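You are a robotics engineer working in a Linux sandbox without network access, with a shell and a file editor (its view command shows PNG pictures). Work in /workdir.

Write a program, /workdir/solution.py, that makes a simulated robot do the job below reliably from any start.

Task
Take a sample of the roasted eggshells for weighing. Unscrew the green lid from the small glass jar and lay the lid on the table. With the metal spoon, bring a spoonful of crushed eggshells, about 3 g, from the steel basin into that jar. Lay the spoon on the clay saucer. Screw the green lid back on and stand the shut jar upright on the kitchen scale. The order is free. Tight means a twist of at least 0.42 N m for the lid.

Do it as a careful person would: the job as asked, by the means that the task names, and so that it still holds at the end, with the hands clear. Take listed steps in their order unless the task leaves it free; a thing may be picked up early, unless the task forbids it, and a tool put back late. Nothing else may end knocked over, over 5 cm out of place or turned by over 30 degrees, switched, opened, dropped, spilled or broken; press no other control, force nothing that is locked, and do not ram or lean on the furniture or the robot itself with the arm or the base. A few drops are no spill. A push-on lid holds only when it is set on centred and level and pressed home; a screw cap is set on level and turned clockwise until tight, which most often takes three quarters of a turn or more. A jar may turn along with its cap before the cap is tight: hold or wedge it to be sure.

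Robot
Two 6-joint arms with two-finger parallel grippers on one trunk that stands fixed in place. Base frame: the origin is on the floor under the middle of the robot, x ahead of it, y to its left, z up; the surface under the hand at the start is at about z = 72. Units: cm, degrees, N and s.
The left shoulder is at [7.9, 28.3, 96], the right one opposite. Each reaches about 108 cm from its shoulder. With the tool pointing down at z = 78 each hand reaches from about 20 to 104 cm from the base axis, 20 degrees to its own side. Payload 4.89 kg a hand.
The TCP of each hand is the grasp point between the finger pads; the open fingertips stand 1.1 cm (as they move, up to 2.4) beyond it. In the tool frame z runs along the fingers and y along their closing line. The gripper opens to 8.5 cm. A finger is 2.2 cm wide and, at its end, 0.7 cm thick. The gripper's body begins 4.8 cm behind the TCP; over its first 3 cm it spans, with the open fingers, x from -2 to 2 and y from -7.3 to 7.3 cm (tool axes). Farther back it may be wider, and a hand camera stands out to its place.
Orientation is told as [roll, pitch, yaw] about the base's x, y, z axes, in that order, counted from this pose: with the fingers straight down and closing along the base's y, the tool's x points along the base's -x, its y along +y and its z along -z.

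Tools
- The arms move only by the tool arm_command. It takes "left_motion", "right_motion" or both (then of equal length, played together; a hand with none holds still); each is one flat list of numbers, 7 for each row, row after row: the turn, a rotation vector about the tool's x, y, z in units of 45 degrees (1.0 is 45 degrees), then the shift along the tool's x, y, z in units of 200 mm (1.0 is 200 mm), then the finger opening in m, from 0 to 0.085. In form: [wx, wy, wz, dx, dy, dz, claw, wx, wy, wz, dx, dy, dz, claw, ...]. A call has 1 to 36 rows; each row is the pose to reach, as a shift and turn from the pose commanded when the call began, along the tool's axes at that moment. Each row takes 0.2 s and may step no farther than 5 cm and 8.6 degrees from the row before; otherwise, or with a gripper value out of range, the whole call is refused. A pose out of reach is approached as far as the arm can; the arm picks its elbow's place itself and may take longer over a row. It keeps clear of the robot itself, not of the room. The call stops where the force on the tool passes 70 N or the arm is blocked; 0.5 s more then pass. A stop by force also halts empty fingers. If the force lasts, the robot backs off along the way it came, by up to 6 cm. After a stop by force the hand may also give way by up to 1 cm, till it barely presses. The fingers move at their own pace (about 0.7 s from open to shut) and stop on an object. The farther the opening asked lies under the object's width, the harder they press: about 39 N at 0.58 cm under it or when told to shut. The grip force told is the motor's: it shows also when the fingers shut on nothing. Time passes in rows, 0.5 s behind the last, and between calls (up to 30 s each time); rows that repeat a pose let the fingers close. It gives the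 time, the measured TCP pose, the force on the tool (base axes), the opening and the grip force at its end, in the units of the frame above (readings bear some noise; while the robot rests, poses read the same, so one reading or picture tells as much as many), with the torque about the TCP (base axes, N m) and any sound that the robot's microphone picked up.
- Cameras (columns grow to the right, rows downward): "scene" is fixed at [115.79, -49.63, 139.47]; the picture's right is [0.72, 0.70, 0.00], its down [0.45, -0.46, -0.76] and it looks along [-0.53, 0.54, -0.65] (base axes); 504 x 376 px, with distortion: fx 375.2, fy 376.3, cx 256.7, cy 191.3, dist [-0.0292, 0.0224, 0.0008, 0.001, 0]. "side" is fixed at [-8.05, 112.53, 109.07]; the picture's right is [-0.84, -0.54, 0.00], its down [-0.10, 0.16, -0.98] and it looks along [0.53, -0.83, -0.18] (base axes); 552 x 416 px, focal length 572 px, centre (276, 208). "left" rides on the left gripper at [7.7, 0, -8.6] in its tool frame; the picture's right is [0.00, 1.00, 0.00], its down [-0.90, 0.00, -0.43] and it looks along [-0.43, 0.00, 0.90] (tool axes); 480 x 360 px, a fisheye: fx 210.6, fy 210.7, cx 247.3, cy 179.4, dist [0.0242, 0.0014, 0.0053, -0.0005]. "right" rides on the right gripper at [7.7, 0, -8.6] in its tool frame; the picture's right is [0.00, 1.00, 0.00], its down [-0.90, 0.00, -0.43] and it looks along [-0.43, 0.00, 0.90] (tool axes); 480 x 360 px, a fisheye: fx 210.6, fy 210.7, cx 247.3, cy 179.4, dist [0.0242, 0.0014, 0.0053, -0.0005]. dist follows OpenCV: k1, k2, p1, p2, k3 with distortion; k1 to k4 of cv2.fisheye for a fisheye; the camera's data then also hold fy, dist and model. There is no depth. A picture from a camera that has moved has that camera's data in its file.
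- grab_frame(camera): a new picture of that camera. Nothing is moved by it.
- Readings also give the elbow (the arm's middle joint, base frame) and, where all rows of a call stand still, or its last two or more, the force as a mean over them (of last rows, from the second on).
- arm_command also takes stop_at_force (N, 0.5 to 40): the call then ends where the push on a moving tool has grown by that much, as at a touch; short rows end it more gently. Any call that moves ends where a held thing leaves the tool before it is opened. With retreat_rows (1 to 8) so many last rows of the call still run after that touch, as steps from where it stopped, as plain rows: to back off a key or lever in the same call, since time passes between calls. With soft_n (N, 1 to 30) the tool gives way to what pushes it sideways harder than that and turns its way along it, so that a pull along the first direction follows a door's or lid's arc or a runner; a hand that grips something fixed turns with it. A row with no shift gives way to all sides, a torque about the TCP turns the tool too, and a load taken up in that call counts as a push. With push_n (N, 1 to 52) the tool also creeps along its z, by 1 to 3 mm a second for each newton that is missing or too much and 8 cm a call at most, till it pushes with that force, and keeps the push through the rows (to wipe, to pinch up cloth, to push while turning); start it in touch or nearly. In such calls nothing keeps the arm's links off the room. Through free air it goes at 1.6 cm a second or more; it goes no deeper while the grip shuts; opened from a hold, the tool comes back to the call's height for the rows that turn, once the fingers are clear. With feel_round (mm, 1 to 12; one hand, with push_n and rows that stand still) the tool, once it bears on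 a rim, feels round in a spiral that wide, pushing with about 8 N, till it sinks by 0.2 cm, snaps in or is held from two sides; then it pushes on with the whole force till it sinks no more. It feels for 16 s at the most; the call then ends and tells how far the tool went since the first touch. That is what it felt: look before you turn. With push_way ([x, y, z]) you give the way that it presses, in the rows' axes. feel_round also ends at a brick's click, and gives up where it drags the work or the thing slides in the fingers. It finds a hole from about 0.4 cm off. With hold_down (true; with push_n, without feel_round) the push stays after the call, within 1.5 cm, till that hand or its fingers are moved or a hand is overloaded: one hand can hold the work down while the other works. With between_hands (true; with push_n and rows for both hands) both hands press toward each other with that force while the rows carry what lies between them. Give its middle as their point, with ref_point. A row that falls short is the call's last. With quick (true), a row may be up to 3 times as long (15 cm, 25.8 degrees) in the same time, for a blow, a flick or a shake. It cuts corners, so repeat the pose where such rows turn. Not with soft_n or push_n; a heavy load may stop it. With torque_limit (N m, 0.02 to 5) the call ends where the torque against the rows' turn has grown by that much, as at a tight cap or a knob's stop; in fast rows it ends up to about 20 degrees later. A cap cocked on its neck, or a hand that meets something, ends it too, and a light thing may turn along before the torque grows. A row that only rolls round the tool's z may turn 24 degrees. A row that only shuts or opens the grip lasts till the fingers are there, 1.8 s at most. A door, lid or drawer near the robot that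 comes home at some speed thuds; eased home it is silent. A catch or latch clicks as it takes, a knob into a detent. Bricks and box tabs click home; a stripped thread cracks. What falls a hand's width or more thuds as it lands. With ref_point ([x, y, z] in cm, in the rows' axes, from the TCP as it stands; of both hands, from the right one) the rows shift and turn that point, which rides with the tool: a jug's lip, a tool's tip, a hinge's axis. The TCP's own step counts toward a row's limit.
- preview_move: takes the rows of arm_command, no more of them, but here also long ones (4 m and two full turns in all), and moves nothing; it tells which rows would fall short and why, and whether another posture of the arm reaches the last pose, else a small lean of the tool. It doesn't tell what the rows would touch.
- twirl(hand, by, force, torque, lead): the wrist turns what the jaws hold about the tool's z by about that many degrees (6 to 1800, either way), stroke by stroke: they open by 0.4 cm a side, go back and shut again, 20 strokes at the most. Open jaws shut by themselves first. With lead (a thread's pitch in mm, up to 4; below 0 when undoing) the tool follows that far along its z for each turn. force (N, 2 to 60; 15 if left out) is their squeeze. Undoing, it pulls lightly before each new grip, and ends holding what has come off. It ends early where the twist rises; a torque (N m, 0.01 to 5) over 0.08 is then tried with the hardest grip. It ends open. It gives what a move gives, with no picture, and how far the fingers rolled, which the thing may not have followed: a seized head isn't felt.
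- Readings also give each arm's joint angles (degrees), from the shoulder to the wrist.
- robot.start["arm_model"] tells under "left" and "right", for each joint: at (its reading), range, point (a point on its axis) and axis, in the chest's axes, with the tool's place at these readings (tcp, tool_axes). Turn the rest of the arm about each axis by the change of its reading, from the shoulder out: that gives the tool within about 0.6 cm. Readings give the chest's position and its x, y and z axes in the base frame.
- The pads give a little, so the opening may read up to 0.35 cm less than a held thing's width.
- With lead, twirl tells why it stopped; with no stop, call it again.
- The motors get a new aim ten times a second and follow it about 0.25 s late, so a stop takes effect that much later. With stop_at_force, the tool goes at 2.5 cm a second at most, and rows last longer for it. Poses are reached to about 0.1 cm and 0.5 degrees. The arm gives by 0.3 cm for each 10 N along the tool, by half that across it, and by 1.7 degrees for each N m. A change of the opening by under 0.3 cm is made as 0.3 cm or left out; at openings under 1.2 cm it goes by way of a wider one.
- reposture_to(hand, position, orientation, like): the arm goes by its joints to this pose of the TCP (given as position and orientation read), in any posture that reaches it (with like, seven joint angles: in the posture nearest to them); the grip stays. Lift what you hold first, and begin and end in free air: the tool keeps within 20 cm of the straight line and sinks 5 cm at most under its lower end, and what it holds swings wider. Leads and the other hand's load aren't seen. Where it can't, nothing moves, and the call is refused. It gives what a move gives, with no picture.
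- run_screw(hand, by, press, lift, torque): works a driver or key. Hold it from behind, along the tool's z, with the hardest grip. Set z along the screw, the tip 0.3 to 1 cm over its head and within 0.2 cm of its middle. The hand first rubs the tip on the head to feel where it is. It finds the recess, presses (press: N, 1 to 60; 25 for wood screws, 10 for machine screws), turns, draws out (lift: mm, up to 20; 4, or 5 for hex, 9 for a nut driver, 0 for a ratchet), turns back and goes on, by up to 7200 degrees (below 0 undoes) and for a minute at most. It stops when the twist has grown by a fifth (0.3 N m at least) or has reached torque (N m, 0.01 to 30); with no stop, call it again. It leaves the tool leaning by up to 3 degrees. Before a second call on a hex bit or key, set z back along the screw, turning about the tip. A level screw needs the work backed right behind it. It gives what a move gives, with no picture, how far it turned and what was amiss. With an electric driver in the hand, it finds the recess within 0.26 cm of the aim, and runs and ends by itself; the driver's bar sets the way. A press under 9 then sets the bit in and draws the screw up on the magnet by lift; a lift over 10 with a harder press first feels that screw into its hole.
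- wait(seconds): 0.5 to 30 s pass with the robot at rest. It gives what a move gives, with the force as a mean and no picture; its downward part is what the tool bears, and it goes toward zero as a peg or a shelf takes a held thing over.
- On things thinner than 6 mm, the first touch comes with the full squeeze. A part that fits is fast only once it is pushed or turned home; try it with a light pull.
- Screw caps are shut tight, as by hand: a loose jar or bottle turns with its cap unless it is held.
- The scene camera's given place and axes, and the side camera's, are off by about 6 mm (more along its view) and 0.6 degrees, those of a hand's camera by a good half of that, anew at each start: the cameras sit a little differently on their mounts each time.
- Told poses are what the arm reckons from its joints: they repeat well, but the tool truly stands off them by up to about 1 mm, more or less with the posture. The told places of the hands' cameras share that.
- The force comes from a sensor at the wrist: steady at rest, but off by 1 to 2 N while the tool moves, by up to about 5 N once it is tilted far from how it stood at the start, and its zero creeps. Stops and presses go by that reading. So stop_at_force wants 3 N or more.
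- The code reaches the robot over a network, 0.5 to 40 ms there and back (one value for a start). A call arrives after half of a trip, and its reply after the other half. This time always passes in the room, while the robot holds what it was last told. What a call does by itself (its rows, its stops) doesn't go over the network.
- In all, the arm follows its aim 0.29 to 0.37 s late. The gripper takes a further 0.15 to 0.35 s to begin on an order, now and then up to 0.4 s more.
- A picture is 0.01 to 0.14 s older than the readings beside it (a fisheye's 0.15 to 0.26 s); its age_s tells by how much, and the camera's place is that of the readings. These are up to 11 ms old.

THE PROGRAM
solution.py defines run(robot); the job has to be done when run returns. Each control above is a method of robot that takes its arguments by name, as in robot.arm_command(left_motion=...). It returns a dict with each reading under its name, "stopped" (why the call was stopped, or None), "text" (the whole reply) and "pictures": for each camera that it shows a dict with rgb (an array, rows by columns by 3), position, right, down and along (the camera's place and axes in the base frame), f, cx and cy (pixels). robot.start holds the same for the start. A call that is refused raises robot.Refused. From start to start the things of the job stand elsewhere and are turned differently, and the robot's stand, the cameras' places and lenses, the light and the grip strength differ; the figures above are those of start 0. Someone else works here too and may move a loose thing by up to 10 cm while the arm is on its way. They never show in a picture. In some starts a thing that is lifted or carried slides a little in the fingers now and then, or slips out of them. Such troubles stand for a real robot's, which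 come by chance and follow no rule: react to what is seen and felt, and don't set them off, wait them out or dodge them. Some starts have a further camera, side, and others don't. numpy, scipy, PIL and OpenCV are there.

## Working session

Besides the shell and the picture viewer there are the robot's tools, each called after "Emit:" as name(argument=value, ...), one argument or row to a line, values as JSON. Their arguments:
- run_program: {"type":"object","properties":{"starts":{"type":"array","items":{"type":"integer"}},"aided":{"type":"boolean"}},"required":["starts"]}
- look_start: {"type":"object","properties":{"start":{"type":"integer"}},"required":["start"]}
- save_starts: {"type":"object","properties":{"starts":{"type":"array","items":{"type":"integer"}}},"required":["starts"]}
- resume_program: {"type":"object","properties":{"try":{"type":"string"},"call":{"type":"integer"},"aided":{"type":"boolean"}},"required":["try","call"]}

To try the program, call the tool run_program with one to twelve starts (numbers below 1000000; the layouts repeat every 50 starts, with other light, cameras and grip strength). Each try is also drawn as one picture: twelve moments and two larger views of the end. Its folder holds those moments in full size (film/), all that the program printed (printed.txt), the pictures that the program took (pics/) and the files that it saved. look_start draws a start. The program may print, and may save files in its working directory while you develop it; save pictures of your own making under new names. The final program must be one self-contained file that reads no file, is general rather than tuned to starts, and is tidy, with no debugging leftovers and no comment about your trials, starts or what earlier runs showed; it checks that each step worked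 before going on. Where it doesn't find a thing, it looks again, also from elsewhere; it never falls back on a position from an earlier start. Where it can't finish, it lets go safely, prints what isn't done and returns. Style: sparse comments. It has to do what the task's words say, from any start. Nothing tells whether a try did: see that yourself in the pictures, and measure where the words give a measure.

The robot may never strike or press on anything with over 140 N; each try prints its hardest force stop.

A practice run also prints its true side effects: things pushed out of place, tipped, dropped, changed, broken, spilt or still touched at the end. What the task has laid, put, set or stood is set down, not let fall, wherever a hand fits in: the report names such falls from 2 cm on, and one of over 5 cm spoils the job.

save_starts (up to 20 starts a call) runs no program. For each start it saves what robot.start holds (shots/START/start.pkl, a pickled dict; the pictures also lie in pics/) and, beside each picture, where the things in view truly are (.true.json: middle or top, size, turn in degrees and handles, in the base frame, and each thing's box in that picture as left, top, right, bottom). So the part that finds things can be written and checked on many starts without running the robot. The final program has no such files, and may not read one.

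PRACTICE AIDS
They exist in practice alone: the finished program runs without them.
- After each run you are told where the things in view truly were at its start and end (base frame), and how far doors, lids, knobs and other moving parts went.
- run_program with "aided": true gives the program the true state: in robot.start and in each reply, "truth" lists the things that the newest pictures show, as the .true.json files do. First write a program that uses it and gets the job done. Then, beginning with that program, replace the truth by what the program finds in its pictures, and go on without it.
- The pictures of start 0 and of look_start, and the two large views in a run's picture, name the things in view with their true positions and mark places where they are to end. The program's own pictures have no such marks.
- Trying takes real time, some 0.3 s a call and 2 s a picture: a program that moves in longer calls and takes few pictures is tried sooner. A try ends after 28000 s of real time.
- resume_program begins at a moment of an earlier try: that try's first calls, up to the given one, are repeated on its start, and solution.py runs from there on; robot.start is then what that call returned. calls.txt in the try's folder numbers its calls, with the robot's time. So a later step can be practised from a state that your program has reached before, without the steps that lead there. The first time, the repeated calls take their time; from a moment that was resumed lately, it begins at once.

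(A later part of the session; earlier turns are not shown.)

```bash
cd /workdir/dev; cat lib1.py; cat e7.py; cat cam.py; cat mont.py; cat common.py
```

```text
import numpy as np, cv2, pickle, json
from scipy.spatial.transform import Rotation as Rot

DOWN = np.diag([-1.0, 1.0, -1.0])
UP = np.array([0,0,1.0])
def rot(axis, deg):
    return Rot.from_euler(axis, deg, degrees=True).as_matrix()
def V(*a): return np.array(a, float)
def way(deg): return V(np.cos(np.radians(deg)), np.sin(np.radians(deg)), 0)
def at(p, z): return V(p[0], p[1], z)
def wrap(a): return (a+180) % 360-180
def frame(yaw, pitch=0.0, roll=0.0):
    return rot('z', yaw) @ rot('y', pitch) @ rot('x', roll) @ DOWN

class Hand:
    def __init__(s, rig, name):
        s.rig, s.name = rig, name
        s.claw = 8.5 if s.read('finger_force') < 5 else 0.0
        if s.claw: s.claw = min(8.5, s.read('width'))
        s.aim = np.zeros(6)
        q = s.read('joint angles')
        s.aim[3] = q[6]-q[0]*1 if name=='left' else q[0]-q[6]
        s.aim = s.measured()
    def read(s, key): return s.rig.last[f'{s.name}_{key}']
    def measured(s):
        roll, pitch, yaw = s.read('orientation')
        return np.r_[s.read('position'), s.aim[3]+wrap(yaw-s.aim[3]), pitch, roll]
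    @property
    def force(s): return np.array(s.read('contact_force'))
    @property
    def torque(s): return np.array(s.read('wrist_torque'))
    def follow(s, path, **kw):
        for i in range(0, len(path), 36):
            part = np.array(path[i:i+36]); R0 = frame(*s.aim[3:]); rows = []
            for q in part:
                rows += [*Rot.from_matrix(R0.T@frame(*q[3:])).as_rotvec()/(np.pi/4), *(R0.T@(q[:3]-s.aim[:3])/20), s.claw/100]
            r = s.rig.call('arm_command', **{s.name+'_motion': [float(x) for x in rows]}, **kw)
            if r['stopped']:
                pts = np.vstack([s.aim, part]); t = np.arange(0, len(part)+1e-6, 0.02)
                dense = np.stack([np.interp(t, np.arange(len(pts)), c) for c in pts.T], 1)
                m = s.measured(); d = np.linalg.norm((dense-m)*[1,1,1,.15,.15,.15], axis=1)
                s.aim = dense[d.argmin()] if d.min() < 0.5 else m
                return r['stopped']
            s.aim = part[-1].copy()
    def move(s, p=None, yaw=None, pitch=None, roll=None, step=3.5, turn=7.5, hold=0, **kw):
        goal = s.aim.copy()
        if p is not None: goal[:3] = p
        for i, a in enumerate((yaw, pitch, roll)):
            if a is not None: goal[3+i] = a
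        return s.follow(line(s.aim, goal, step, turn)+[goal]*hold, **kw)
    def grip(s, w):
        s.claw = w; s.follow([s.aim]); return s.read('width')
    def show(s, tag=''):
        r = s.rig.last; h = s.name
        print(tag, 't', r['time'], h[0], r[h+'_position'], r[h+'_orientation'], 'F', r[h+'_contact_force'], 'T', r[h+'_wrist_torque'], 'w', r[h+'_width'], r[h+'_finger_force'], 'd', np.round(s.measured()-s.aim,2).tolist())
        x=[l[:150] for l in r['text'].split('\n') if not l.startswith(('left_','right_','time','chest','left joints','right joints','truth'))]
        if x: print('    ', x)
class Rig:
    def __init__(s, robot):
        s.robot = robot; s.last = robot.start
        s.left, s.right = Hand(s,'left'), Hand(s,'right')
    def call(s, name, **kw):
        r = getattr(s.robot, name)(**kw)
        if 'left_position' in r: s.last = r
        return r
    def look(s, cam, name=None):
        r = s.robot.grab_frame(camera=cam)
        pic = r['pictures'][cam]
        if name:
            d = dict(pic); d['pose'] = {'left': s.left.measured(), 'right': s.right.measured()}; d['truth'] = r.get('truth')
            pickle.dump(d, open(name+'.pkl', 'wb'))
        s.truth = r.get('truth')
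        return pic
    def true(s, *names, cam='left', name=None):
        s.look(cam, name); out=[]
        for n in names:
            t = tr(s.truth, n); out.append(t)
            print('    TRUE', {k:v for k,v in t.items() if k not in ('size','box')} if t else None)
        return out[0]
def line(a, b, step=3.5, turn=7.5):
    n = int(max(1, np.ceil(np.linalg.norm(b[:3]-a[:3])/step), np.ceil(np.linalg.norm(b[3:]-a[3:])/turn)))
    return [a+(b-a)*k/n for k in range(1, n+1)]
def tr(truth, name):
    for t in truth:
        if t['name']==name and not (name=='lid' and t['size'][0]>9): return t
def run(robot):
    g = Rig(robot); L, R = g.left, g.right
    T = robot.start['truth']; B = at(tr(T,'steel basin')['centre'],0); h = 30; LEAN=30
    R.move([68,-26,100],0,10,0, step=4.5); g.look('right','r1')
    R.move([50,-30,100],0,20,0, step=4.5); g.look('right','r2')
    L.move([72,28,102],0,5,0, step=4.5); g.look('left','l1')
    L.move([46,30,100],0,20,0, step=4.5); sp=g.true('spoon',name='l2')
    for i,z in enumerate((88, 79, 78)):
        G = V(*sp['centre'])-way(sp['yaw'])*3.2
        yaw = wrap(sp['yaw']+180+15)-15
        if i: L.claw = 3.0
        L.move(at(G,max(z,L.aim[2]-6)), yaw, LEAN if i else 15)
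        L.move(at(G,z),hold=3); sp = g.true('spoon', name=f'sp{z}')
    G = V(*sp['centre'])-way(sp['yaw'])*3.0
    L.move(at(G,75.5)); L.grip(2.2)
    L.move(at(G,74), step=0.3, stop_at_force=3); L.show('table')
    L.move(L.aim[:3]+UP*0.15)
    L.grip(0); L.show('spoon grip'); sp=g.true('spoon', name='sp_grip')
    TIP = rot('z',-sp['yaw'])@(at(V(*sp['centre'])+way(sp['yaw'])*9.45,73.2)-L.measured()[:3]); print('TIP',TIP)
    L.move(at(G,90)); g.true('spoon', name='sp_held')
    def pose(c, dip, roll=0):
        M = rot('z',h)@rot('y',dip)@rot('x',roll)
        y,p,r = Rot.from_matrix(M@rot('z',180)@rot('y',LEAN)).as_euler('ZYX',degrees=True)
        return np.r_[c-M@TIP, h-180+wrap(y-h+180), p, r]
    def sweep(keys, step=0.8, turn=4, **kw):
        path=[]
        keys=[np.r_[k[0],k[1:],0,0][:6] for k in keys]
        for a,b in zip(keys,keys[1:]): path += line(a,b, step, turn)
        return L.follow([pose(q[:3],q[3],q[4]) for q in path], **kw)
    surf = lambda p,d: at(p,86.85-0.425*np.linalg.norm((p-B)[:2])-d)
    cur=(at(B,92)-way(h)*9,0)
    q = pose(*cur); L.move(at(L.aim,94)); L.move(q[:3],*q[3:]); g.look('left','empty')
    u=way(h)
    for n,(b,r,d) in enumerate(((30,7,1.6),(-5,7,1.2),(65,7,2.0),(30,11.5,1.6),(5,11.5,2.0),(55,11.5,1.2))):
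        c=B-way(b)*r
        top=at(c,93.5)
        sweep([cur,(surf(c-u*2.3,-3),35)],step=3,turn=7)
        sweep([(surf(c-u*2.3,-3),35),(surf(c-u*1,d),35),(surf(c+u*1,d),20),(surf(c+u*1.5,-2),5),(top,0)],step=1.3,turn=7)
        g.true('spoon',name=f'a{n}')
        sweep([(top,0),(top,-25),(top,-10,20),(top,-10,-20),(top,0,0)],turn=7); g.look('left',f'b{n}')
        p=B+V(-24-(n//2)*8,6+(n%2)*9,0)
        sweep([(top,0),(at(p,88),0)],step=2.5); g.look('left',f'c{n}')
        sweep([(at(p,88),0),(at(p,79),45)],step=2,turn=7); g.look('left',f'd{n}')
        sweep([(at(p,79),45),(at(p+V(0,1,0),79),60)],turn=5); g.look('left',f'e{n}')
        sweep([(at(p+V(0,1,0),79),60),(at(p+V(0,4,0),84),90)],turn=6); g.look('left',f'f{n}')
        cur=(at(p,91),35)
        sweep([(at(p+V(0,4,0),84),90),cur],step=2,turn=7.5)
    for i in range(3):
        L.move(B+V(-24-8*i-2,11,81),-160,25); g.look('left',f'table{i}')
import numpy as np, cv2, pickle
def project(pic, P):
    d = np.asarray(P, float) - pic['position']
    x, y, z = d @ pic['right'], d @ pic['down'], d @ pic['along']
    k = list(pic.get('dist', [0]*5))
    if pic.get('model') == 'fisheye':
        r = np.hypot(x, y) + 1e-12
        t = np.arctan2(r, z)
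        s = t*(1+k[0]*t**2+k[1]*t**4+k[2]*t**6+k[3]*t**8)/r
        u, v = x*s, y*s
    else:
        a, b = x/np.maximum(z,1e-3), y/np.maximum(z,1e-3); r2 = a*a+b*b
        s = 1+k[0]*r2+k[1]*r2**2+k[4]*r2**3
        u = a*s+2*k[2]*a*b+k[3]*(r2+2*a*a); v = b*s+k[2]*(r2+2*b*b)+2*k[3]*a*b
    return np.stack([pic['cx']+pic['f']*u, pic['cy']+pic.get('fy', pic['f'])*v], -1)
def rays(pic, uv):
    uv=np.asarray(uv,float)
    u=(uv[...,0]-pic['cx'])/pic['f']; v=(uv[...,1]-pic['cy'])/pic.get('fy',pic['f'])
    k = list(pic.get('dist', [0]*5))
    if pic.get('model')=='fisheye':
        td=np.hypot(u,v)+1e-12; t=td.copy()
        for _ in range(12): t=td/(1+k[0]*t**2+k[1]*t**4+k[2]*t**6+k[3]*t**8)
        x,y,z=u/td*np.sin(t),v/td*np.sin(t),np.cos(t)
    else:
        a,b=u,v
        for _ in range(10):
            r2=a*a+b*b; s=1+k[0]*r2+k[1]*r2**2+k[4]*r2**3
            a,b=(u-2*k[2]*a*b-k[3]*(r2+2*a*a))/s,(v-k[2]*(r2+2*b*b)-2*k[3]*a*b)/s
        n=np.sqrt(a*a+b*b+1); x,y,z=a/n,b/n,1/n
    return x[...,None]*pic['right']+y[...,None]*pic['down']+z[...,None]*pic['along']
def sample(pic,P):
    uv=project(pic,P).astype(np.float32)
    return cv2.remap(pic['rgb'],uv[...,0],uv[...,1],cv2.INTER_CUBIC)
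def load(f): return pickle.load(open(f,'rb'))
def plane(pic,o,a,b,ra,rb,ppc=40,grid=True):
    A,B=np.meshgrid(np.arange(ra[0],ra[1],1/ppc),np.arange(rb[1],rb[0],-1/ppc))
    im=sample(pic,np.array(o)+A[...,None]*np.array(a)+B[...,None]*np.array(b))[:,:,::-1].copy()
    if grid:
        for i in range(int(np.ceil(ra[0])),int(ra[1])+1):
            for j in range(int(np.ceil(rb[0])),int(rb[1])+1):
                cv2.circle(im,(int((i-ra[0])*ppc),int((rb[1]-j)*ppc)),1,(255,0,255) if i and j else (255,255,0),-1)
            cv2.putText(im,str(i),(int((i-ra[0])*ppc),10),0,0.35,(0,255,255),1)
        for j in range(int(np.ceil(rb[0])),int(rb[1])+1): cv2.putText(im,str(j),(0,int((rb[1]-j)*ppc)),0,0.35,(0,255,255),1)
    return im
import sys,pickle,cv2,numpy as np
# mont.py out scale cols files...
out,sc,cols=sys.argv[1],float(sys.argv[2]),int(sys.argv[3])
ims=[]
for f in sys.argv[4:]:
    crop=None
    if '@' in f: f,c=f.split('@'); crop=[int(x) for x in c.split(',')]
    im=pickle.load(open(f,'rb'))['rgb'][:,:,::-1].copy() if f.endswith('.pkl') else cv2.imread(f)
    if crop: im=im[crop[1]:crop[3],crop[0]:crop[2]]
    if not ims: W,H=int(im.shape[1]*sc),int(im.shape[0]*sc)
    im=cv2.resize(im,(W,H),interpolation=cv2.INTER_CUBIC if sc>=1 else cv2.INTER_AREA)
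    cv2.putText(im,f.split('/')[-1][:-4],(5,15),0,0.5,(0,255,255),1)
    ims.append(im)
while len(ims)%cols: ims.append(ims[0]*0)
cv2.imwrite(out,np.vstack([np.hstack(ims[i:i+cols]) for i in range(0,len(ims),cols)]))
import json,pickle,glob,numpy as np
def truth(s):
    T={}
    for f in sorted(glob.glob(f'/workdir/shots/{s}/pics/*.true.json')):
        for t in json.load(open(f))['things']:
            n=t['name']
            if n=='lid' and t['size'][0]>9.0: n='biglid'
            T.setdefault(n,t)
    return T
def start(s): return pickle.load(open(f'/workdir/shots/{s}/start.pkl','rb'))
```

```bash
cd /workdir/dev; R=../runs/009_start4; python3 mont.py m.png 1.6 6 $(for k in a b c d e f; do for n in 0 1 2 3 4 5; do echo $R/$k$n.pkl@170,60,320,200; done; done); grep -v TRUE $R/printed.txt | head -30; grep TRUE $R/printed.txt | cut -c1-220
```

```text
table t 21.1 l [37.11, 27.71, 74.61] [-0.1, 30.2, -112.8] F [-1.3, 1.0, 0.6] T [-0.17, -0.13, -0.08] w 2.16 0.0 d [-0.02, -0.03, -0.0, 0.2, 0.2, -0.1]
     ["stopped in row 5 (left hand): the force on the tool changed by as much as was asked; the commanded pose now lies on the row's line, as far along as th"]
spoon grip t 23.2 l [37.12, 27.7, 74.78] [-0.1, 30.2, -112.8] F [-0.8, 0.9, -0.1] T [-0.15, -0.09, -0.06] w 0.97 29.2 d [-0.01, -0.04, 0.02, 0.2, 0.2, -0.1]
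TIP [ 1.24884763e+01  7.85143270e-03 -1.58000000e+00]
    TRUE {'name': 'spoon', 'centre': [38.3, 30.5, 72.9], 'yaw': 67.0, 'tilt': 0, 'foot_top_z': [72.0, 73.8], 'handles': [[37.3, 28.1, 72.8]]}
    TRUE {'name': 'spoon', 'centre': [38.3, 30.5, 72.9], 'yaw': 67.0, 'tilt': 0, 'foot_top_z': [72.0, 73.8], 'handles': [[37.3, 28.1, 72.8]]}
    TRUE {'name': 'spoon', 'centre': [38.3, 30.5, 72.9], 'yaw': 67.0, 'tilt': 0, 'foot_top_z': [72.0, 73.8], 'handles': [[37.3, 28.1, 72.8]]}
    TRUE {'name': 'spoon', 'centre': [38.3, 30.5, 72.9], 'yaw': 67.0, 'tilt': 0, 'foot_top_z': [72.0, 73.8], 'handles': [[37.3, 28.1, 72.8]]}
    TRUE {'name': 'spoon', 'centre': [38.3, 30.5, 72.9], 'yaw': 67.0, 'tilt': 0, 'foot_top_z': [72.0, 73.8], 'handles': [[37.3, 28.1, 72.8]]}
    TRUE {'name': 'spoon', 'centre': [38.3, 30.6, 88.1], 'yaw': 67.0, 'tilt': 0, 'foot_top_z': [87.2, 89.1], 'handles': [[37.3, 28.1, 88.1]]}
    TRUE {'name': 'spoon', 'centre': [65.7, 21.8, 93.2], 'yaw': 30.0, 'tilt': 1, 'foot_top_z': [92.2, 94.1], 'handles': [[63.4, 20.5, 93.1]]}
    TRUE {'name': 'spoon', 'centre': [64.8, 26.0, 93.1], 'yaw': 30.0, 'tilt': 1, 'foot_top_z': [92.2, 94.1], 'handles': [[62.6, 24.7, 93.1]]}
    TRUE {'name': 'spoon', 'centre': [68.7, 18.4, 91.5], 'yaw': 31.0, 'tilt': 8, 'foot_top_z': [89.3, 93.7], 'handles': [[66.5, 17.0, 91.1]]}
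    TRUE {'name': 'spoon', 'centre': [61.6, 18.7, 91.9], 'yaw': 30.0, 'tilt': 22, 'foot_top_z': [87.4, 96.3], 'handles': [[59.5, 17.5, 90.9]]}
    TRUE {'name': 'spoon', 'centre': [62.3, 21.4, 92.6], 'yaw': 30.0, 'tilt': 22, 'foot_top_z': [88.3, 97.0], 'handles': [[60.2, 20.1, 91.7]]}
    TRUE {'name': 'spoon', 'centre': [67.2, 13.1, 92.4], 'yaw': 30.0, 'tilt': 22, 'foot_top_z': [88.0, 96.7], 'handles': [[65.1, 11.8, 91.4]]}
```

View /workdir/dev/m.png

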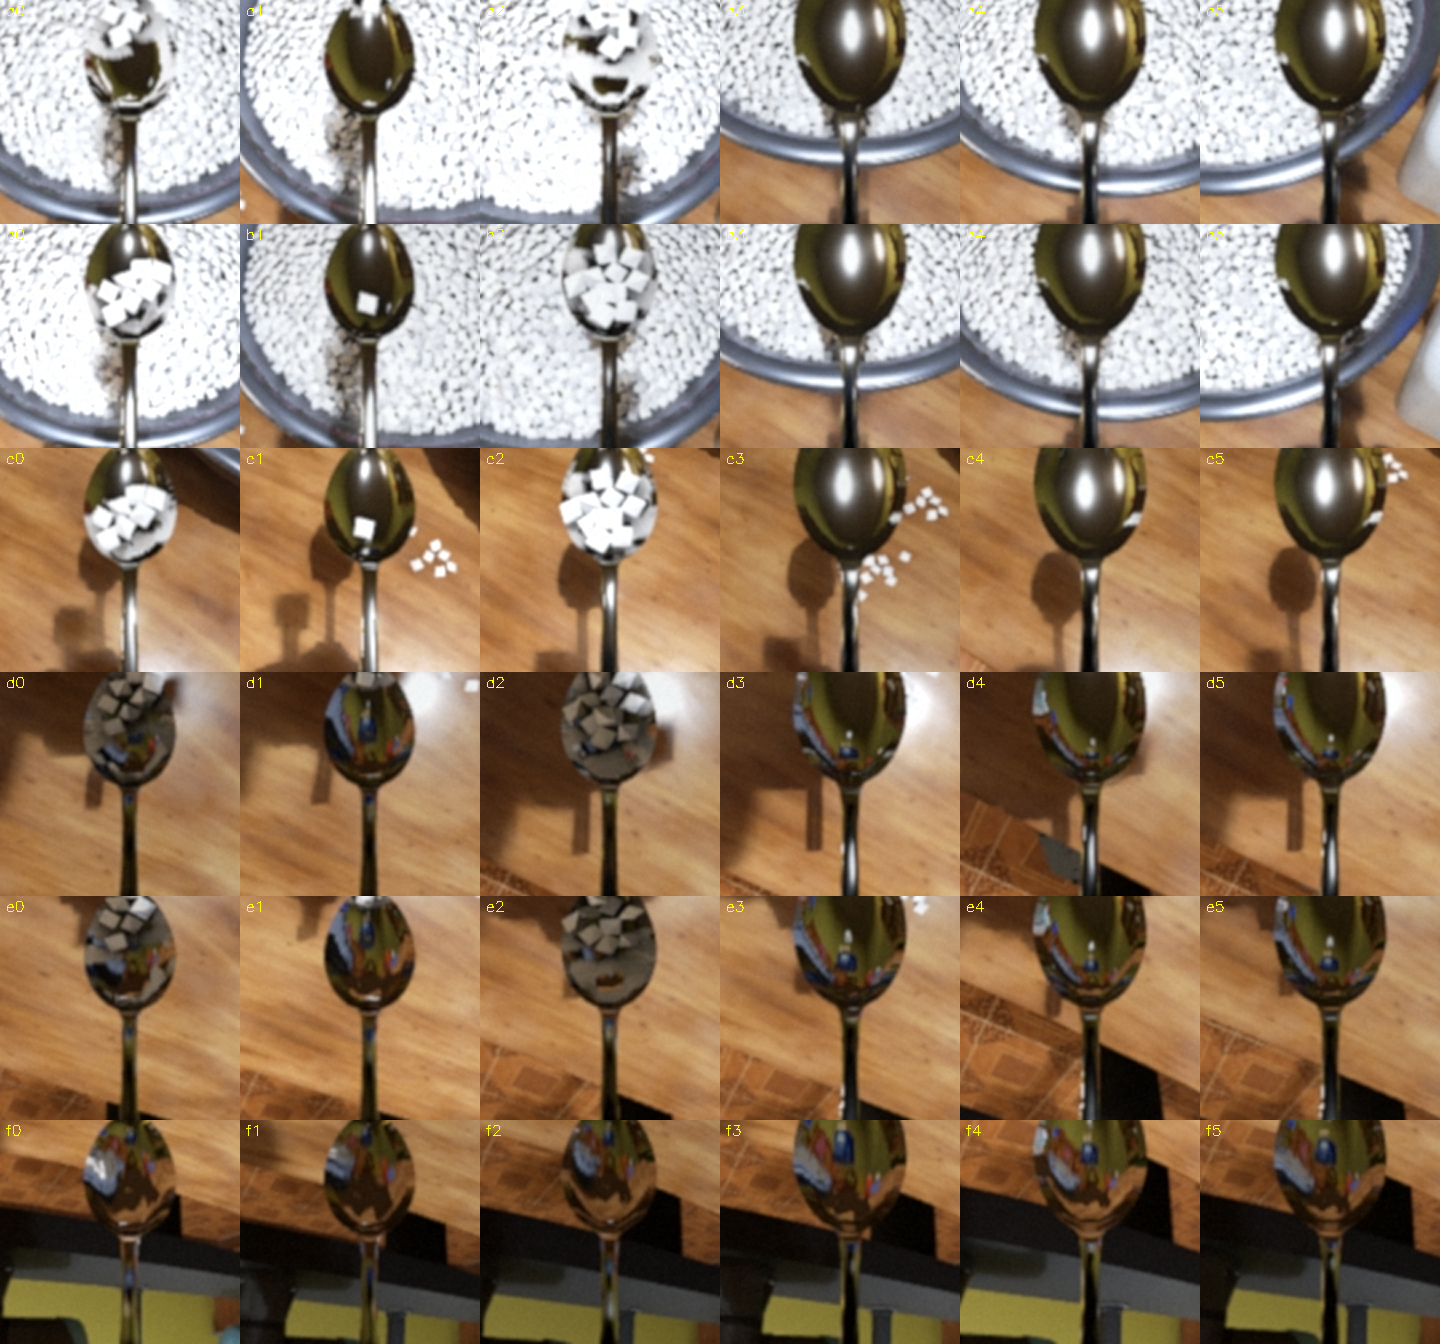

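```bash
cd /workdir/dev; python3 mont.py m.png 1.6 6 $(for s in 38 17; do R=../runs/009_start$s; for k in a b c; do for n in 0 1 2 3 4 5; do echo $R/$k$n.pkl@170,30,320,170; done; done; done); python3 mont.py m2.png 1.0 3 $(for s in 4 38 17; do for i in 0 1 2; do echo ../runs/009_start$s/table$i.pkl; done; done); for s in 38 17; do grep TRUE ../runs/009_start$s/printed.txt | cut -c1-220 | tail -7; done
```

```text
    TRUE {'name': 'spoon', 'centre': [39.8, 26.3, 88.2], 'yaw': 42.0, 'tilt': 1, 'foot_top_z': [87.3, 89.1], 'handles': [[37.8, 24.5, 88.2]]}
    TRUE {'name': 'spoon', 'centre': [65.7, 21.9, 93.2], 'yaw': 30.0, 'tilt': 1, 'foot_top_z': [92.3, 94.2], 'handles': [[63.5, 20.5, 93.2]]}
    TRUE {'name': 'spoon', 'centre': [64.8, 26.0, 93.2], 'yaw': 30.0, 'tilt': 1, 'foot_top_z': [92.2, 94.1], 'handles': [[62.5, 24.7, 93.2]]}
    TRUE {'name': 'spoon', 'centre': [68.7, 18.4, 91.5], 'yaw': 31.0, 'tilt': 9, 'foot_top_z': [89.2, 93.8], 'handles': [[66.5, 17.1, 91.1]]}
    TRUE {'name': 'spoon', 'centre': [61.6, 18.9, 91.8], 'yaw': 31.0, 'tilt': 21, 'foot_top_z': [87.5, 96.2], 'handles': [[59.5, 17.6, 90.9]]}
    TRUE {'name': 'spoon', 'centre': [62.4, 21.4, 92.6], 'yaw': 31.0, 'tilt': 21, 'foot_top_z': [88.3, 96.9], 'handles': [[60.3, 20.2, 91.6]]}
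    TRUE {'name': 'spoon', 'centre': [67.3, 13.0, 92.4], 'yaw': 31.0, 'tilt': 21, 'foot_top_z': [88.1, 96.6], 'handles': [[65.2, 11.8, 91.4]]}
    TRUE {'name': 'spoon', 'centre': [43.1, 38.1, 72.9], 'yaw': 149.0, 'tilt': 0, 'foot_top_z': [72.0, 73.8], 'handles': [[45.4, 36.7, 72.8]]}
    TRUE {'name': 'spoon', 'centre': [43.1, 38.1, 72.9], 'yaw': 149.0, 'tilt': 0, 'foot_top_z': [72.0, 73.8], 'handles': [[45.4, 36.7, 72.8]]}
    TRUE {'name': 'spoon', 'centre': [43.1, 38.1, 72.9], 'yaw': 149.0, 'tilt': 0, 'foot_top_z': [72.0, 73.8], 'handles': [[45.4, 36.7, 72.9]]}
    TRUE {'name': 'spoon', 'centre': [43.1, 38.0, 88.1], 'yaw': 149.0, 'tilt': 0, 'foot_top_z': [87.2, 89.0], 'handles': [[45.3, 36.7, 88.1]]}
    TRUE {'name': 'spoon', 'centre': [65.6, 26.8, 93.1], 'yaw': 30.0, 'tilt': 3, 'foot_top_z': [92.0, 94.2], 'handles': [[63.3, 25.4, 93.1]]}
    TRUE {'name': 'spoon', 'centre': [64.7, 30.9, 93.1], 'yaw': 30.0, 'tilt': 3, 'foot_top_z': [91.9, 94.3], 'handles': [[62.4, 29.6, 93.1]]}
    TRUE {'name': 'spoon', 'centre': [65.1, 18.2, 81.7], 'yaw': 19.0, 'tilt': 82, 'foot_top_z': [76.2, 87.2], 'handles': [[62.8, 17.4, 82.7]]}Traceback (most recent call last):
  File "/workdir/dev/mont.py", line 8, in <module>
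    im=pickle.load(open(f,'rb'))['rgb'][:,:,::-1].copy() if f.endswith('.pkl') else cv2.imread(f)
                   ~~~~^^^^^^^^
FileNotFoundError: [Errno 2] No such file or directory: '../runs/009_start17/a3.pkl'
Traceback (most recent call last):
  File "/workdir/dev/mont.py", line 8, in <module>
    im=pickle.load(open(f,'rb'))['rgb'][:,:,::-1].copy() if f.endswith('.pkl') else cv2.imread(f)
                   ~~~~^^^^^^^^
FileNotFoundError: [Errno 2] No such file or directory: '../runs/009_start17/table0.pkl'
```

View /workdir/dev/m.png

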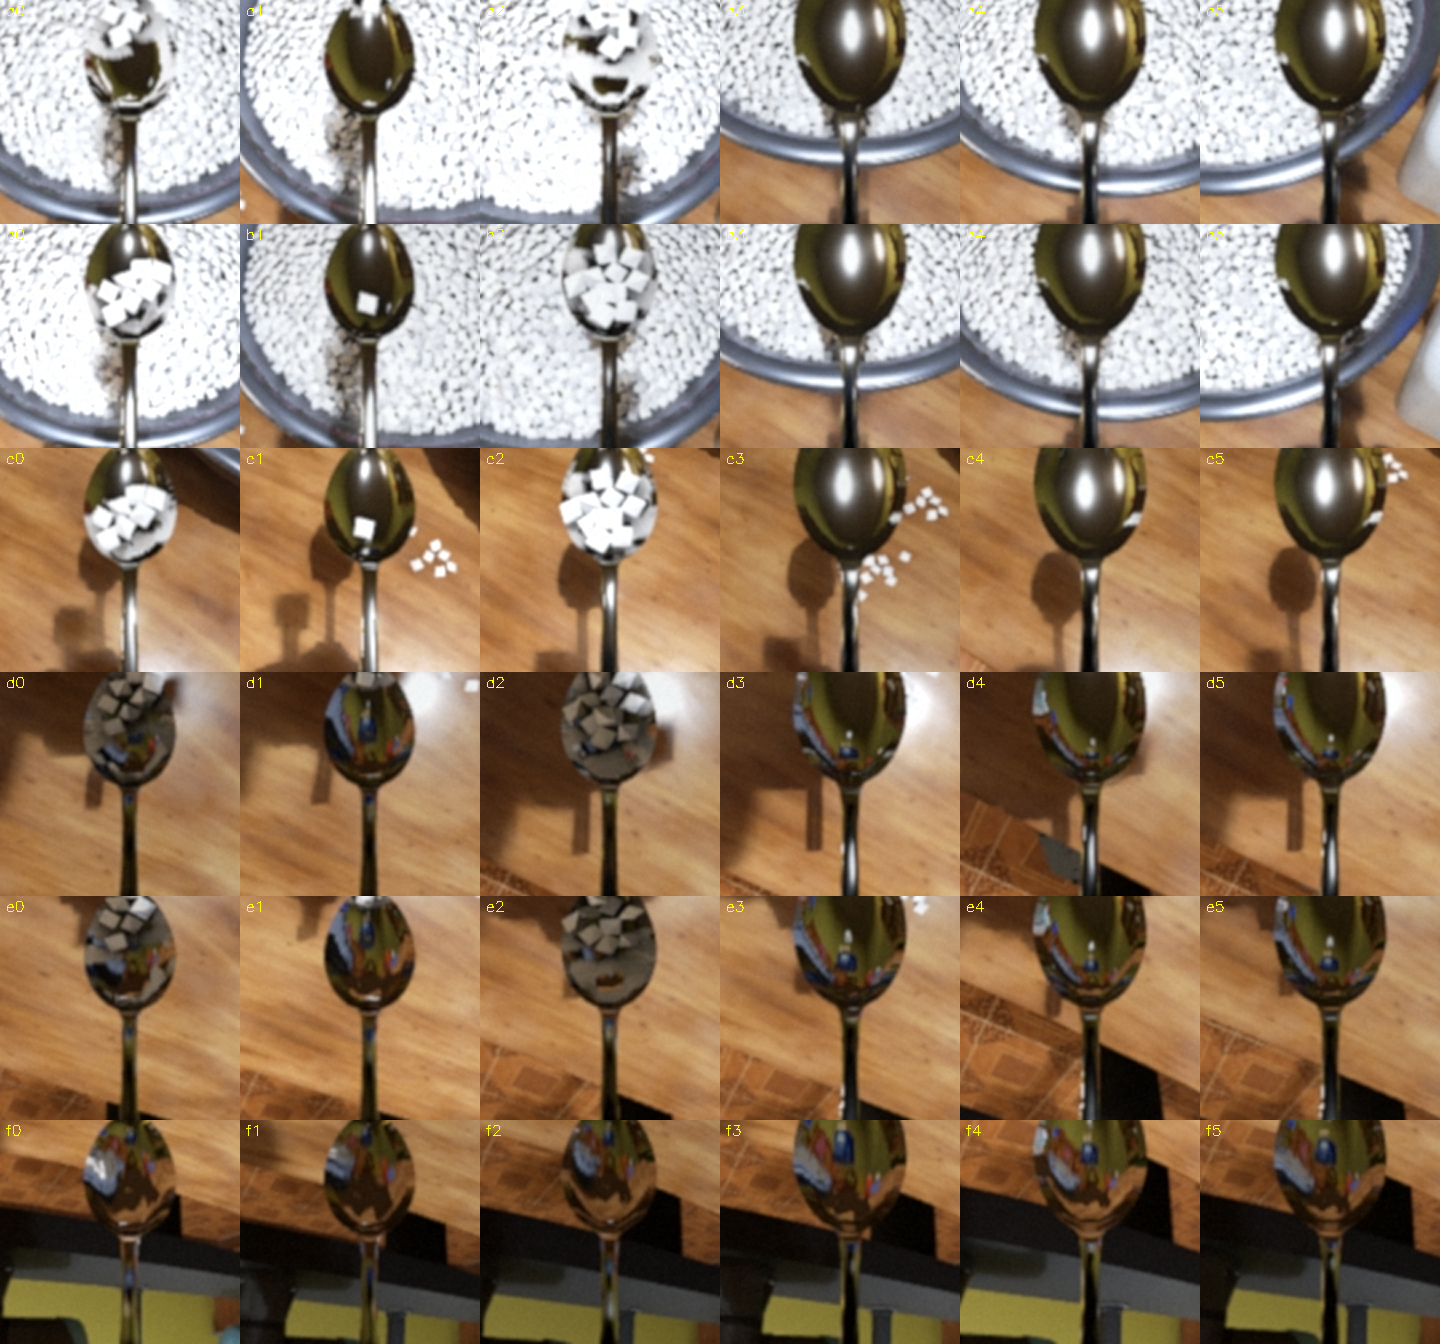

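View /workdir/dev/m2.png

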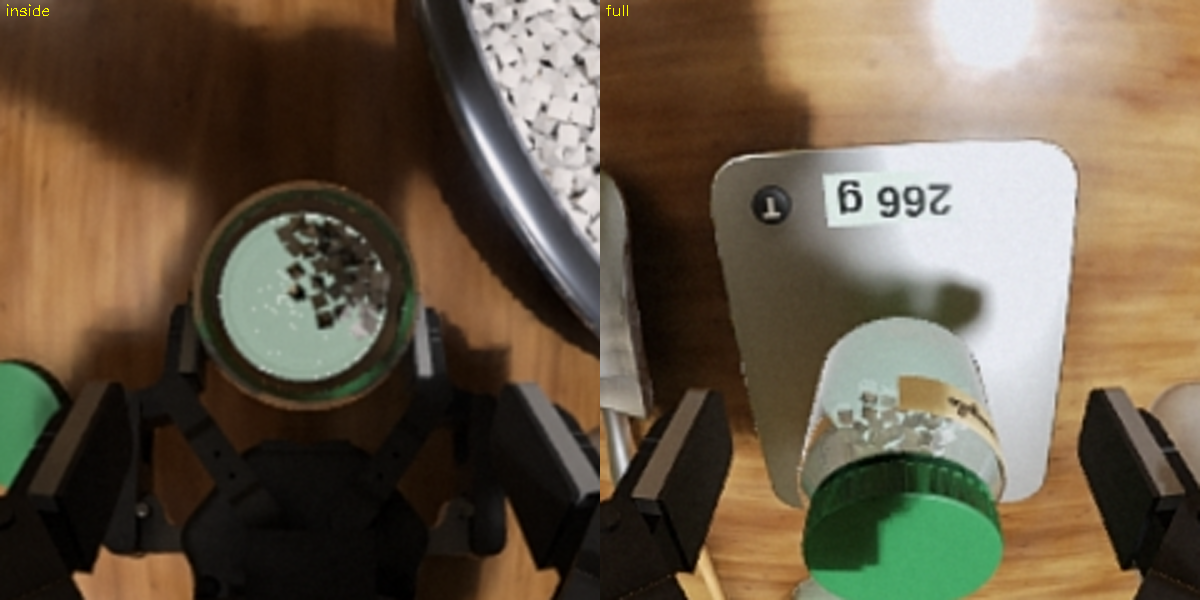

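```bash
cd /workdir/dev; sed -i "s/^for f in sys.argv\[4:\]:/import os\nfor f in sys.argv[4:]:\n    if not os.path.exists(f.split('@')[0]):\n        if ims: ims.append(ims[0]*0)\n        continue/" mont.py; python3 mont.py m.png 1.6 6 $(for k in a b c; do for s in 38 17; do R=../runs/009_start$s; for n in 0 1 2; do echo $R/$k$n.pkl@170,30,320,170; done; done; done); python3 mont.py m2.png 1.0 3 $(for s in 4 38; do for i in 0 1 2; do echo ../runs/009_start$s/table$i.pkl; done; done)
```

```text
(no output)
```

View /workdir/dev/m.png

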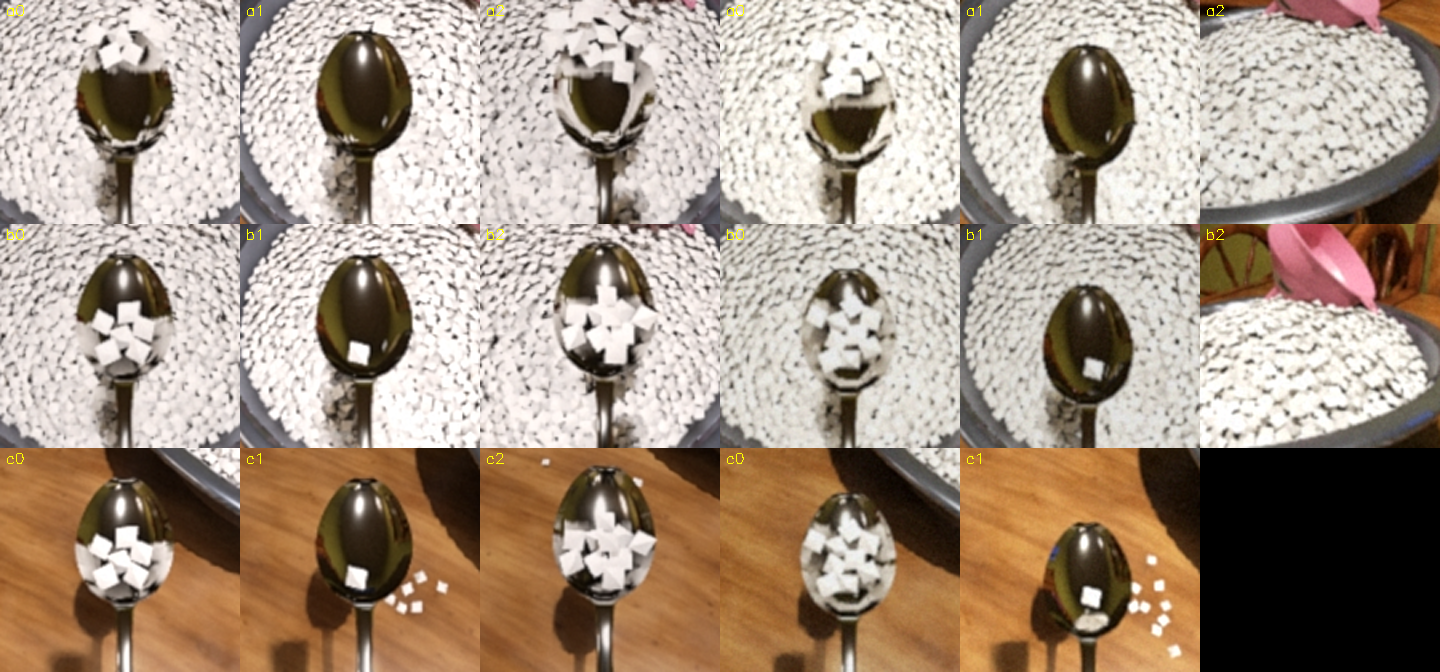

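View /workdir/dev/m2.png

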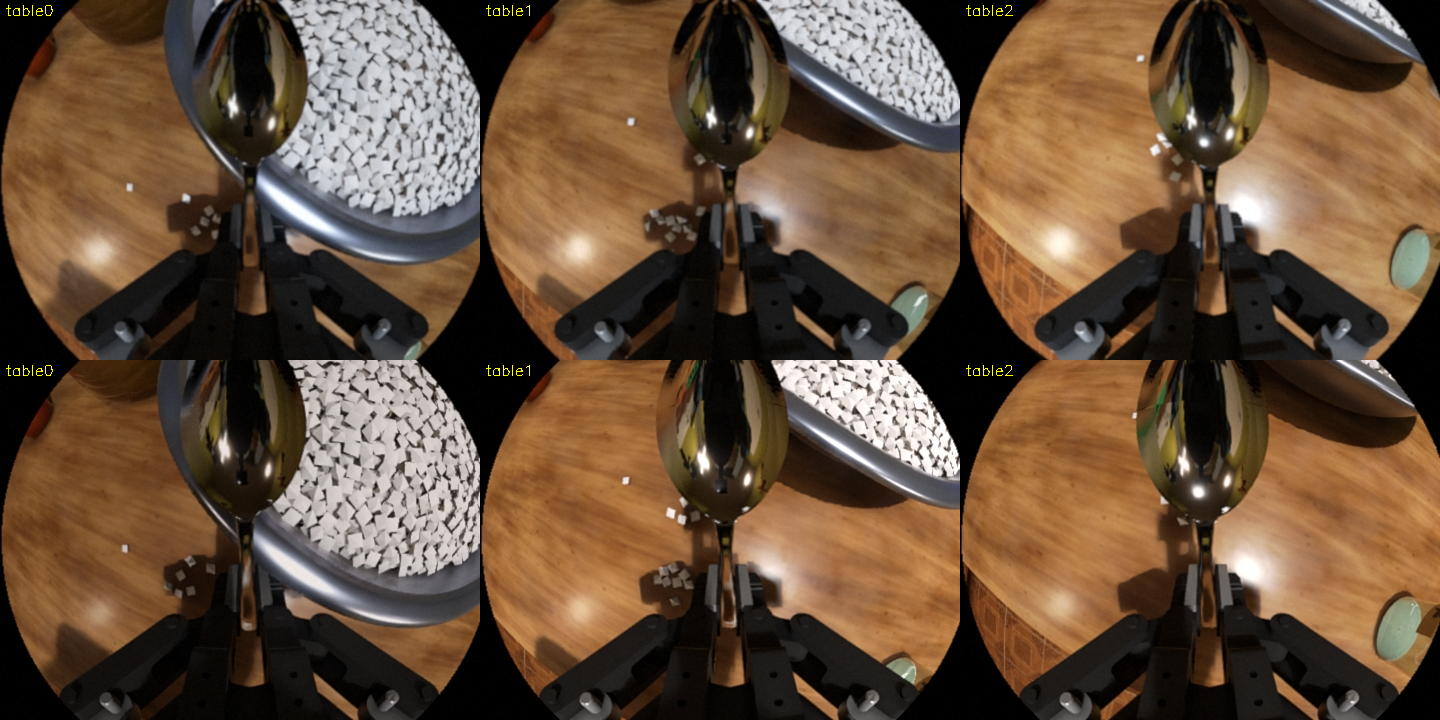

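```bash
cd /workdir/dev; python3 mont.py m.png 0.75 5 $(for s in 11 25 17 31; do for k in l2 sp88 sp79 sp78 sp_held; do echo ../runs/009_start$s/$k.pkl; done; done); for s in 11 25; do cut -c1-260 ../runs/009_start$s/printed.txt | head -16; done; cat ../runs/009_start11/calls.txt | cut -c1-200 | tail -12
```

```text
    TRUE {'name': 'spoon', 'centre': [37.8, 31.0, 72.9], 'yaw': 139.0, 'tilt': 0, 'foot_top_z': [72.0, 73.8], 'handles': [[39.8, 29.3, 72.8]]}
    TRUE {'name': 'spoon', 'centre': [37.8, 31.0, 72.9], 'yaw': 139.0, 'tilt': 0, 'foot_top_z': [72.0, 73.8], 'handles': [[39.8, 29.3, 72.8]]}
    TRUE {'name': 'spoon', 'centre': [37.8, 31.0, 72.9], 'yaw': 139.0, 'tilt': 0, 'foot_top_z': [72.0, 73.8], 'handles': [[39.8, 29.3, 72.8]]}
    TRUE {'name': 'spoon', 'centre': [37.8, 31.0, 72.9], 'yaw': 139.0, 'tilt': 0, 'foot_top_z': [72.0, 73.8], 'handles': [[39.8, 29.3, 72.8]]}
table t 19.6 l [40.07, 29.02, 74.61] [0.0, 30.0, -41.0] F [0.4, -0.9, 2.7] T [0.04, 0.0, -0.02] w 2.2 0.1 d [0.01, -0.01, -0.0, 0.0, 0.0, 0.0]
     ["stopped in row 5 (left hand): the force on the tool changed by as much as was asked; the commanded pose now lies on the row's line, as far along as th"]
spoon grip t 21.9 l [40.06, 29.01, 74.7] [0.0, 30.0, -41.0] F [1.3, -0.5, 1.6] T [0.0, 0.07, 0.04] w 0.96 29.9 d [-0.0, -0.02, -0.06, 0.0, 0.0, 0.0]
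    TRUE {'name': 'spoon', 'centre': [37.8, 31.0, 72.9], 'yaw': 139.0, 'tilt': 0, 'foot_top_z': [72.0, 73.8], 'handles': [[39.8, 29.2, 72.9]]}
TIP [12.46120112 -0.01917866 -1.5       ]
    TRUE {'name': 'spoon', 'centre': [38.4, 30.5, 72.9], 'yaw': 140.0, 'tilt': 0, 'foot_top_z': [72.0, 73.8], 'handles': [[40.5, 28.8, 72.8]]}
    TRUE {'name': 'spoon', 'centre': [38.4, 30.5, 72.9], 'yaw': 140.0, 'tilt': 0, 'foot_top_z': [72.0, 73.8], 'handles': [[40.5, 28.8, 72.8]]}
    TRUE {'name': 'spoon', 'centre': [38.4, 30.5, 72.9], 'yaw': 140.0, 'tilt': 0, 'foot_top_z': [72.0, 73.8], 'handles': [[40.5, 28.8, 72.8]]}
    TRUE {'name': 'spoon', 'centre': [38.4, 30.5, 72.9], 'yaw': 140.0, 'tilt': 0, 'foot_top_z': [72.0, 73.8], 'handles': [[40.5, 28.8, 72.8]]}
    TRUE {'name': 'spoon', 'centre': [38.4, 30.5, 72.9], 'yaw': 140.0, 'tilt': 0, 'foot_top_z': [72.0, 73.8], 'handles': [[40.5, 28.8, 72.8]]}
    TRUE {'name': 'spoon', 'centre': [38.4, 30.5, 72.9], 'yaw': 140.0, 'tilt': 0, 'foot_top_z': [72.0, 73.8], 'handles': [[40.5, 28.8, 72.8]]}
    TRUE {'name': 'spoon', 'centre': [38.4, 30.5, 72.9], 'yaw': 140.0, 'tilt': 0, 'foot_top_z': [72.0, 73.8], 'handles': [[40.5, 28.8, 72.8]]}
    TRUE {'name': 'spoon', 'centre': [37.6, 37.1, 72.9], 'yaw': -142.0, 'tilt': 0, 'foot_top_z': [72.0, 73.8], 'handles': [[39.7, 38.7, 72.8]]}
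    TRUE {'name': 'spoon', 'centre': [37.6, 37.1, 72.9], 'yaw': -142.0, 'tilt': 0, 'foot_top_z': [72.0, 73.8], 'handles': [[39.7, 38.7, 72.8]]}
    TRUE {'name': 'spoon', 'centre': [42.5, 32.6, 72.9], 'yaw': -145.0, 'tilt': 17, 'foot_top_z': [71.4, 74.4], 'handles': [[44.6, 34.2, 72.9]]}
    TRUE {'name': 'spoon', 'centre': [42.5, 32.6, 72.9], 'yaw': -145.0, 'tilt': 17, 'foot_top_z': [71.4, 74.4], 'handles': [[44.6, 34.2, 72.9]]}
table t 18.8 l [44.92, 34.31, 74.61] [0.0, 30.1, 35.1] F [0.0, -0.3, 1.4] T [0.09, -0.03, -0.06] w 2.16 0.0 d [-0.04, -0.01, -0.0, 0.1, 0.1, 0.0]
     ["stopped in row 5 (left hand): the force on the tool changed by as much as was asked; the commanded pose now lies on the row's line, as far along as th"]
spoon grip t 21.1 l [44.9, 34.3, 74.71] [0.0, 30.1, 35.1] F [0.0, -0.8, -0.2] T [0.15, -0.01, -0.09] w 0.92 30.8 d [-0.06, -0.02, -0.05, 0.1, 0.1, 0.0]
    TRUE {'name': 'spoon', 'centre': [42.6, 32.5, 72.9], 'yaw': -142.0, 'tilt': 17, 'foot_top_z': [71.4, 74.4], 'handles': [[44.6, 34.1, 72.9]]}
TIP [ 1.23706154e+01  2.39796324e-03 -1.51000000e+00]
    TRUE {'name': 'spoon', 'centre': [42.5, 32.5, 88.2], 'yaw': -142.0, 'tilt': 17, 'foot_top_z': [86.7, 89.7], 'handles': [[44.6, 34.1, 88.2]]}
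    TRUE {'name': 'spoon', 'centre': [65.7, 21.9, 93.2], 'yaw': 34.0, 'tilt': 25, 'foot_top_z': [91.4, 94.9], 'handles': [[63.5, 20.5, 93.1]]}
    TRUE {'name': 'spoon', 'centre': [64.7, 26.3, 93.0], 'yaw': 40.0, 'tilt': 91, 'foot_top_z': [90.8, 95.1], 'handles': [[62.6, 24.6, 92.9]]}
    TRUE {'name': 'spoon', 'centre': [68.7, 19.3, 92.7], 'yaw': 40.0, 'tilt': 92, 'foot_top_z': [89.9, 95.5], 'handles': [[66.7, 17.7, 92.9]]}
    TRUE {'name': 'spoon', 'centre': [61.6, 19.9, 93.6], 'yaw': 41.0, 'tilt': 89, 'foot_top_z': [88.9, 98.4], 'handles': [[59.7, 18.3, 92.8]]}
    TRUE {'name': 'spoon', 'centre': [58.3, 20.1, 90.4], 'yaw': 46.0, 'tilt': 84, 'foot_top_z': [81.6, 99.3], 'handles': [[57.2, 19.0, 88.3]]}
    TRUE {'name': 'spoon', 'centre': [60.8, 8.1, 92.0], 'yaw': 77.0, 'tilt': 82, 'foot_top_z': [82.3, 101.7], 'handles': [[60.6, 7.6, 89.4]]}
107 154.2 s grab_frame
108 155.5 s arm_command
109 155.5 s grab_frame
110 157.8 s arm_command
111 157.8 s grab_frame
112 160.1 s arm_command
113 162.6 s arm_command
114 162.6 s grab_frame
115 163.9 s arm_command
116 164.0 s grab_frame
117 165.2 s arm_command
118 165.3 s grab_frame
```

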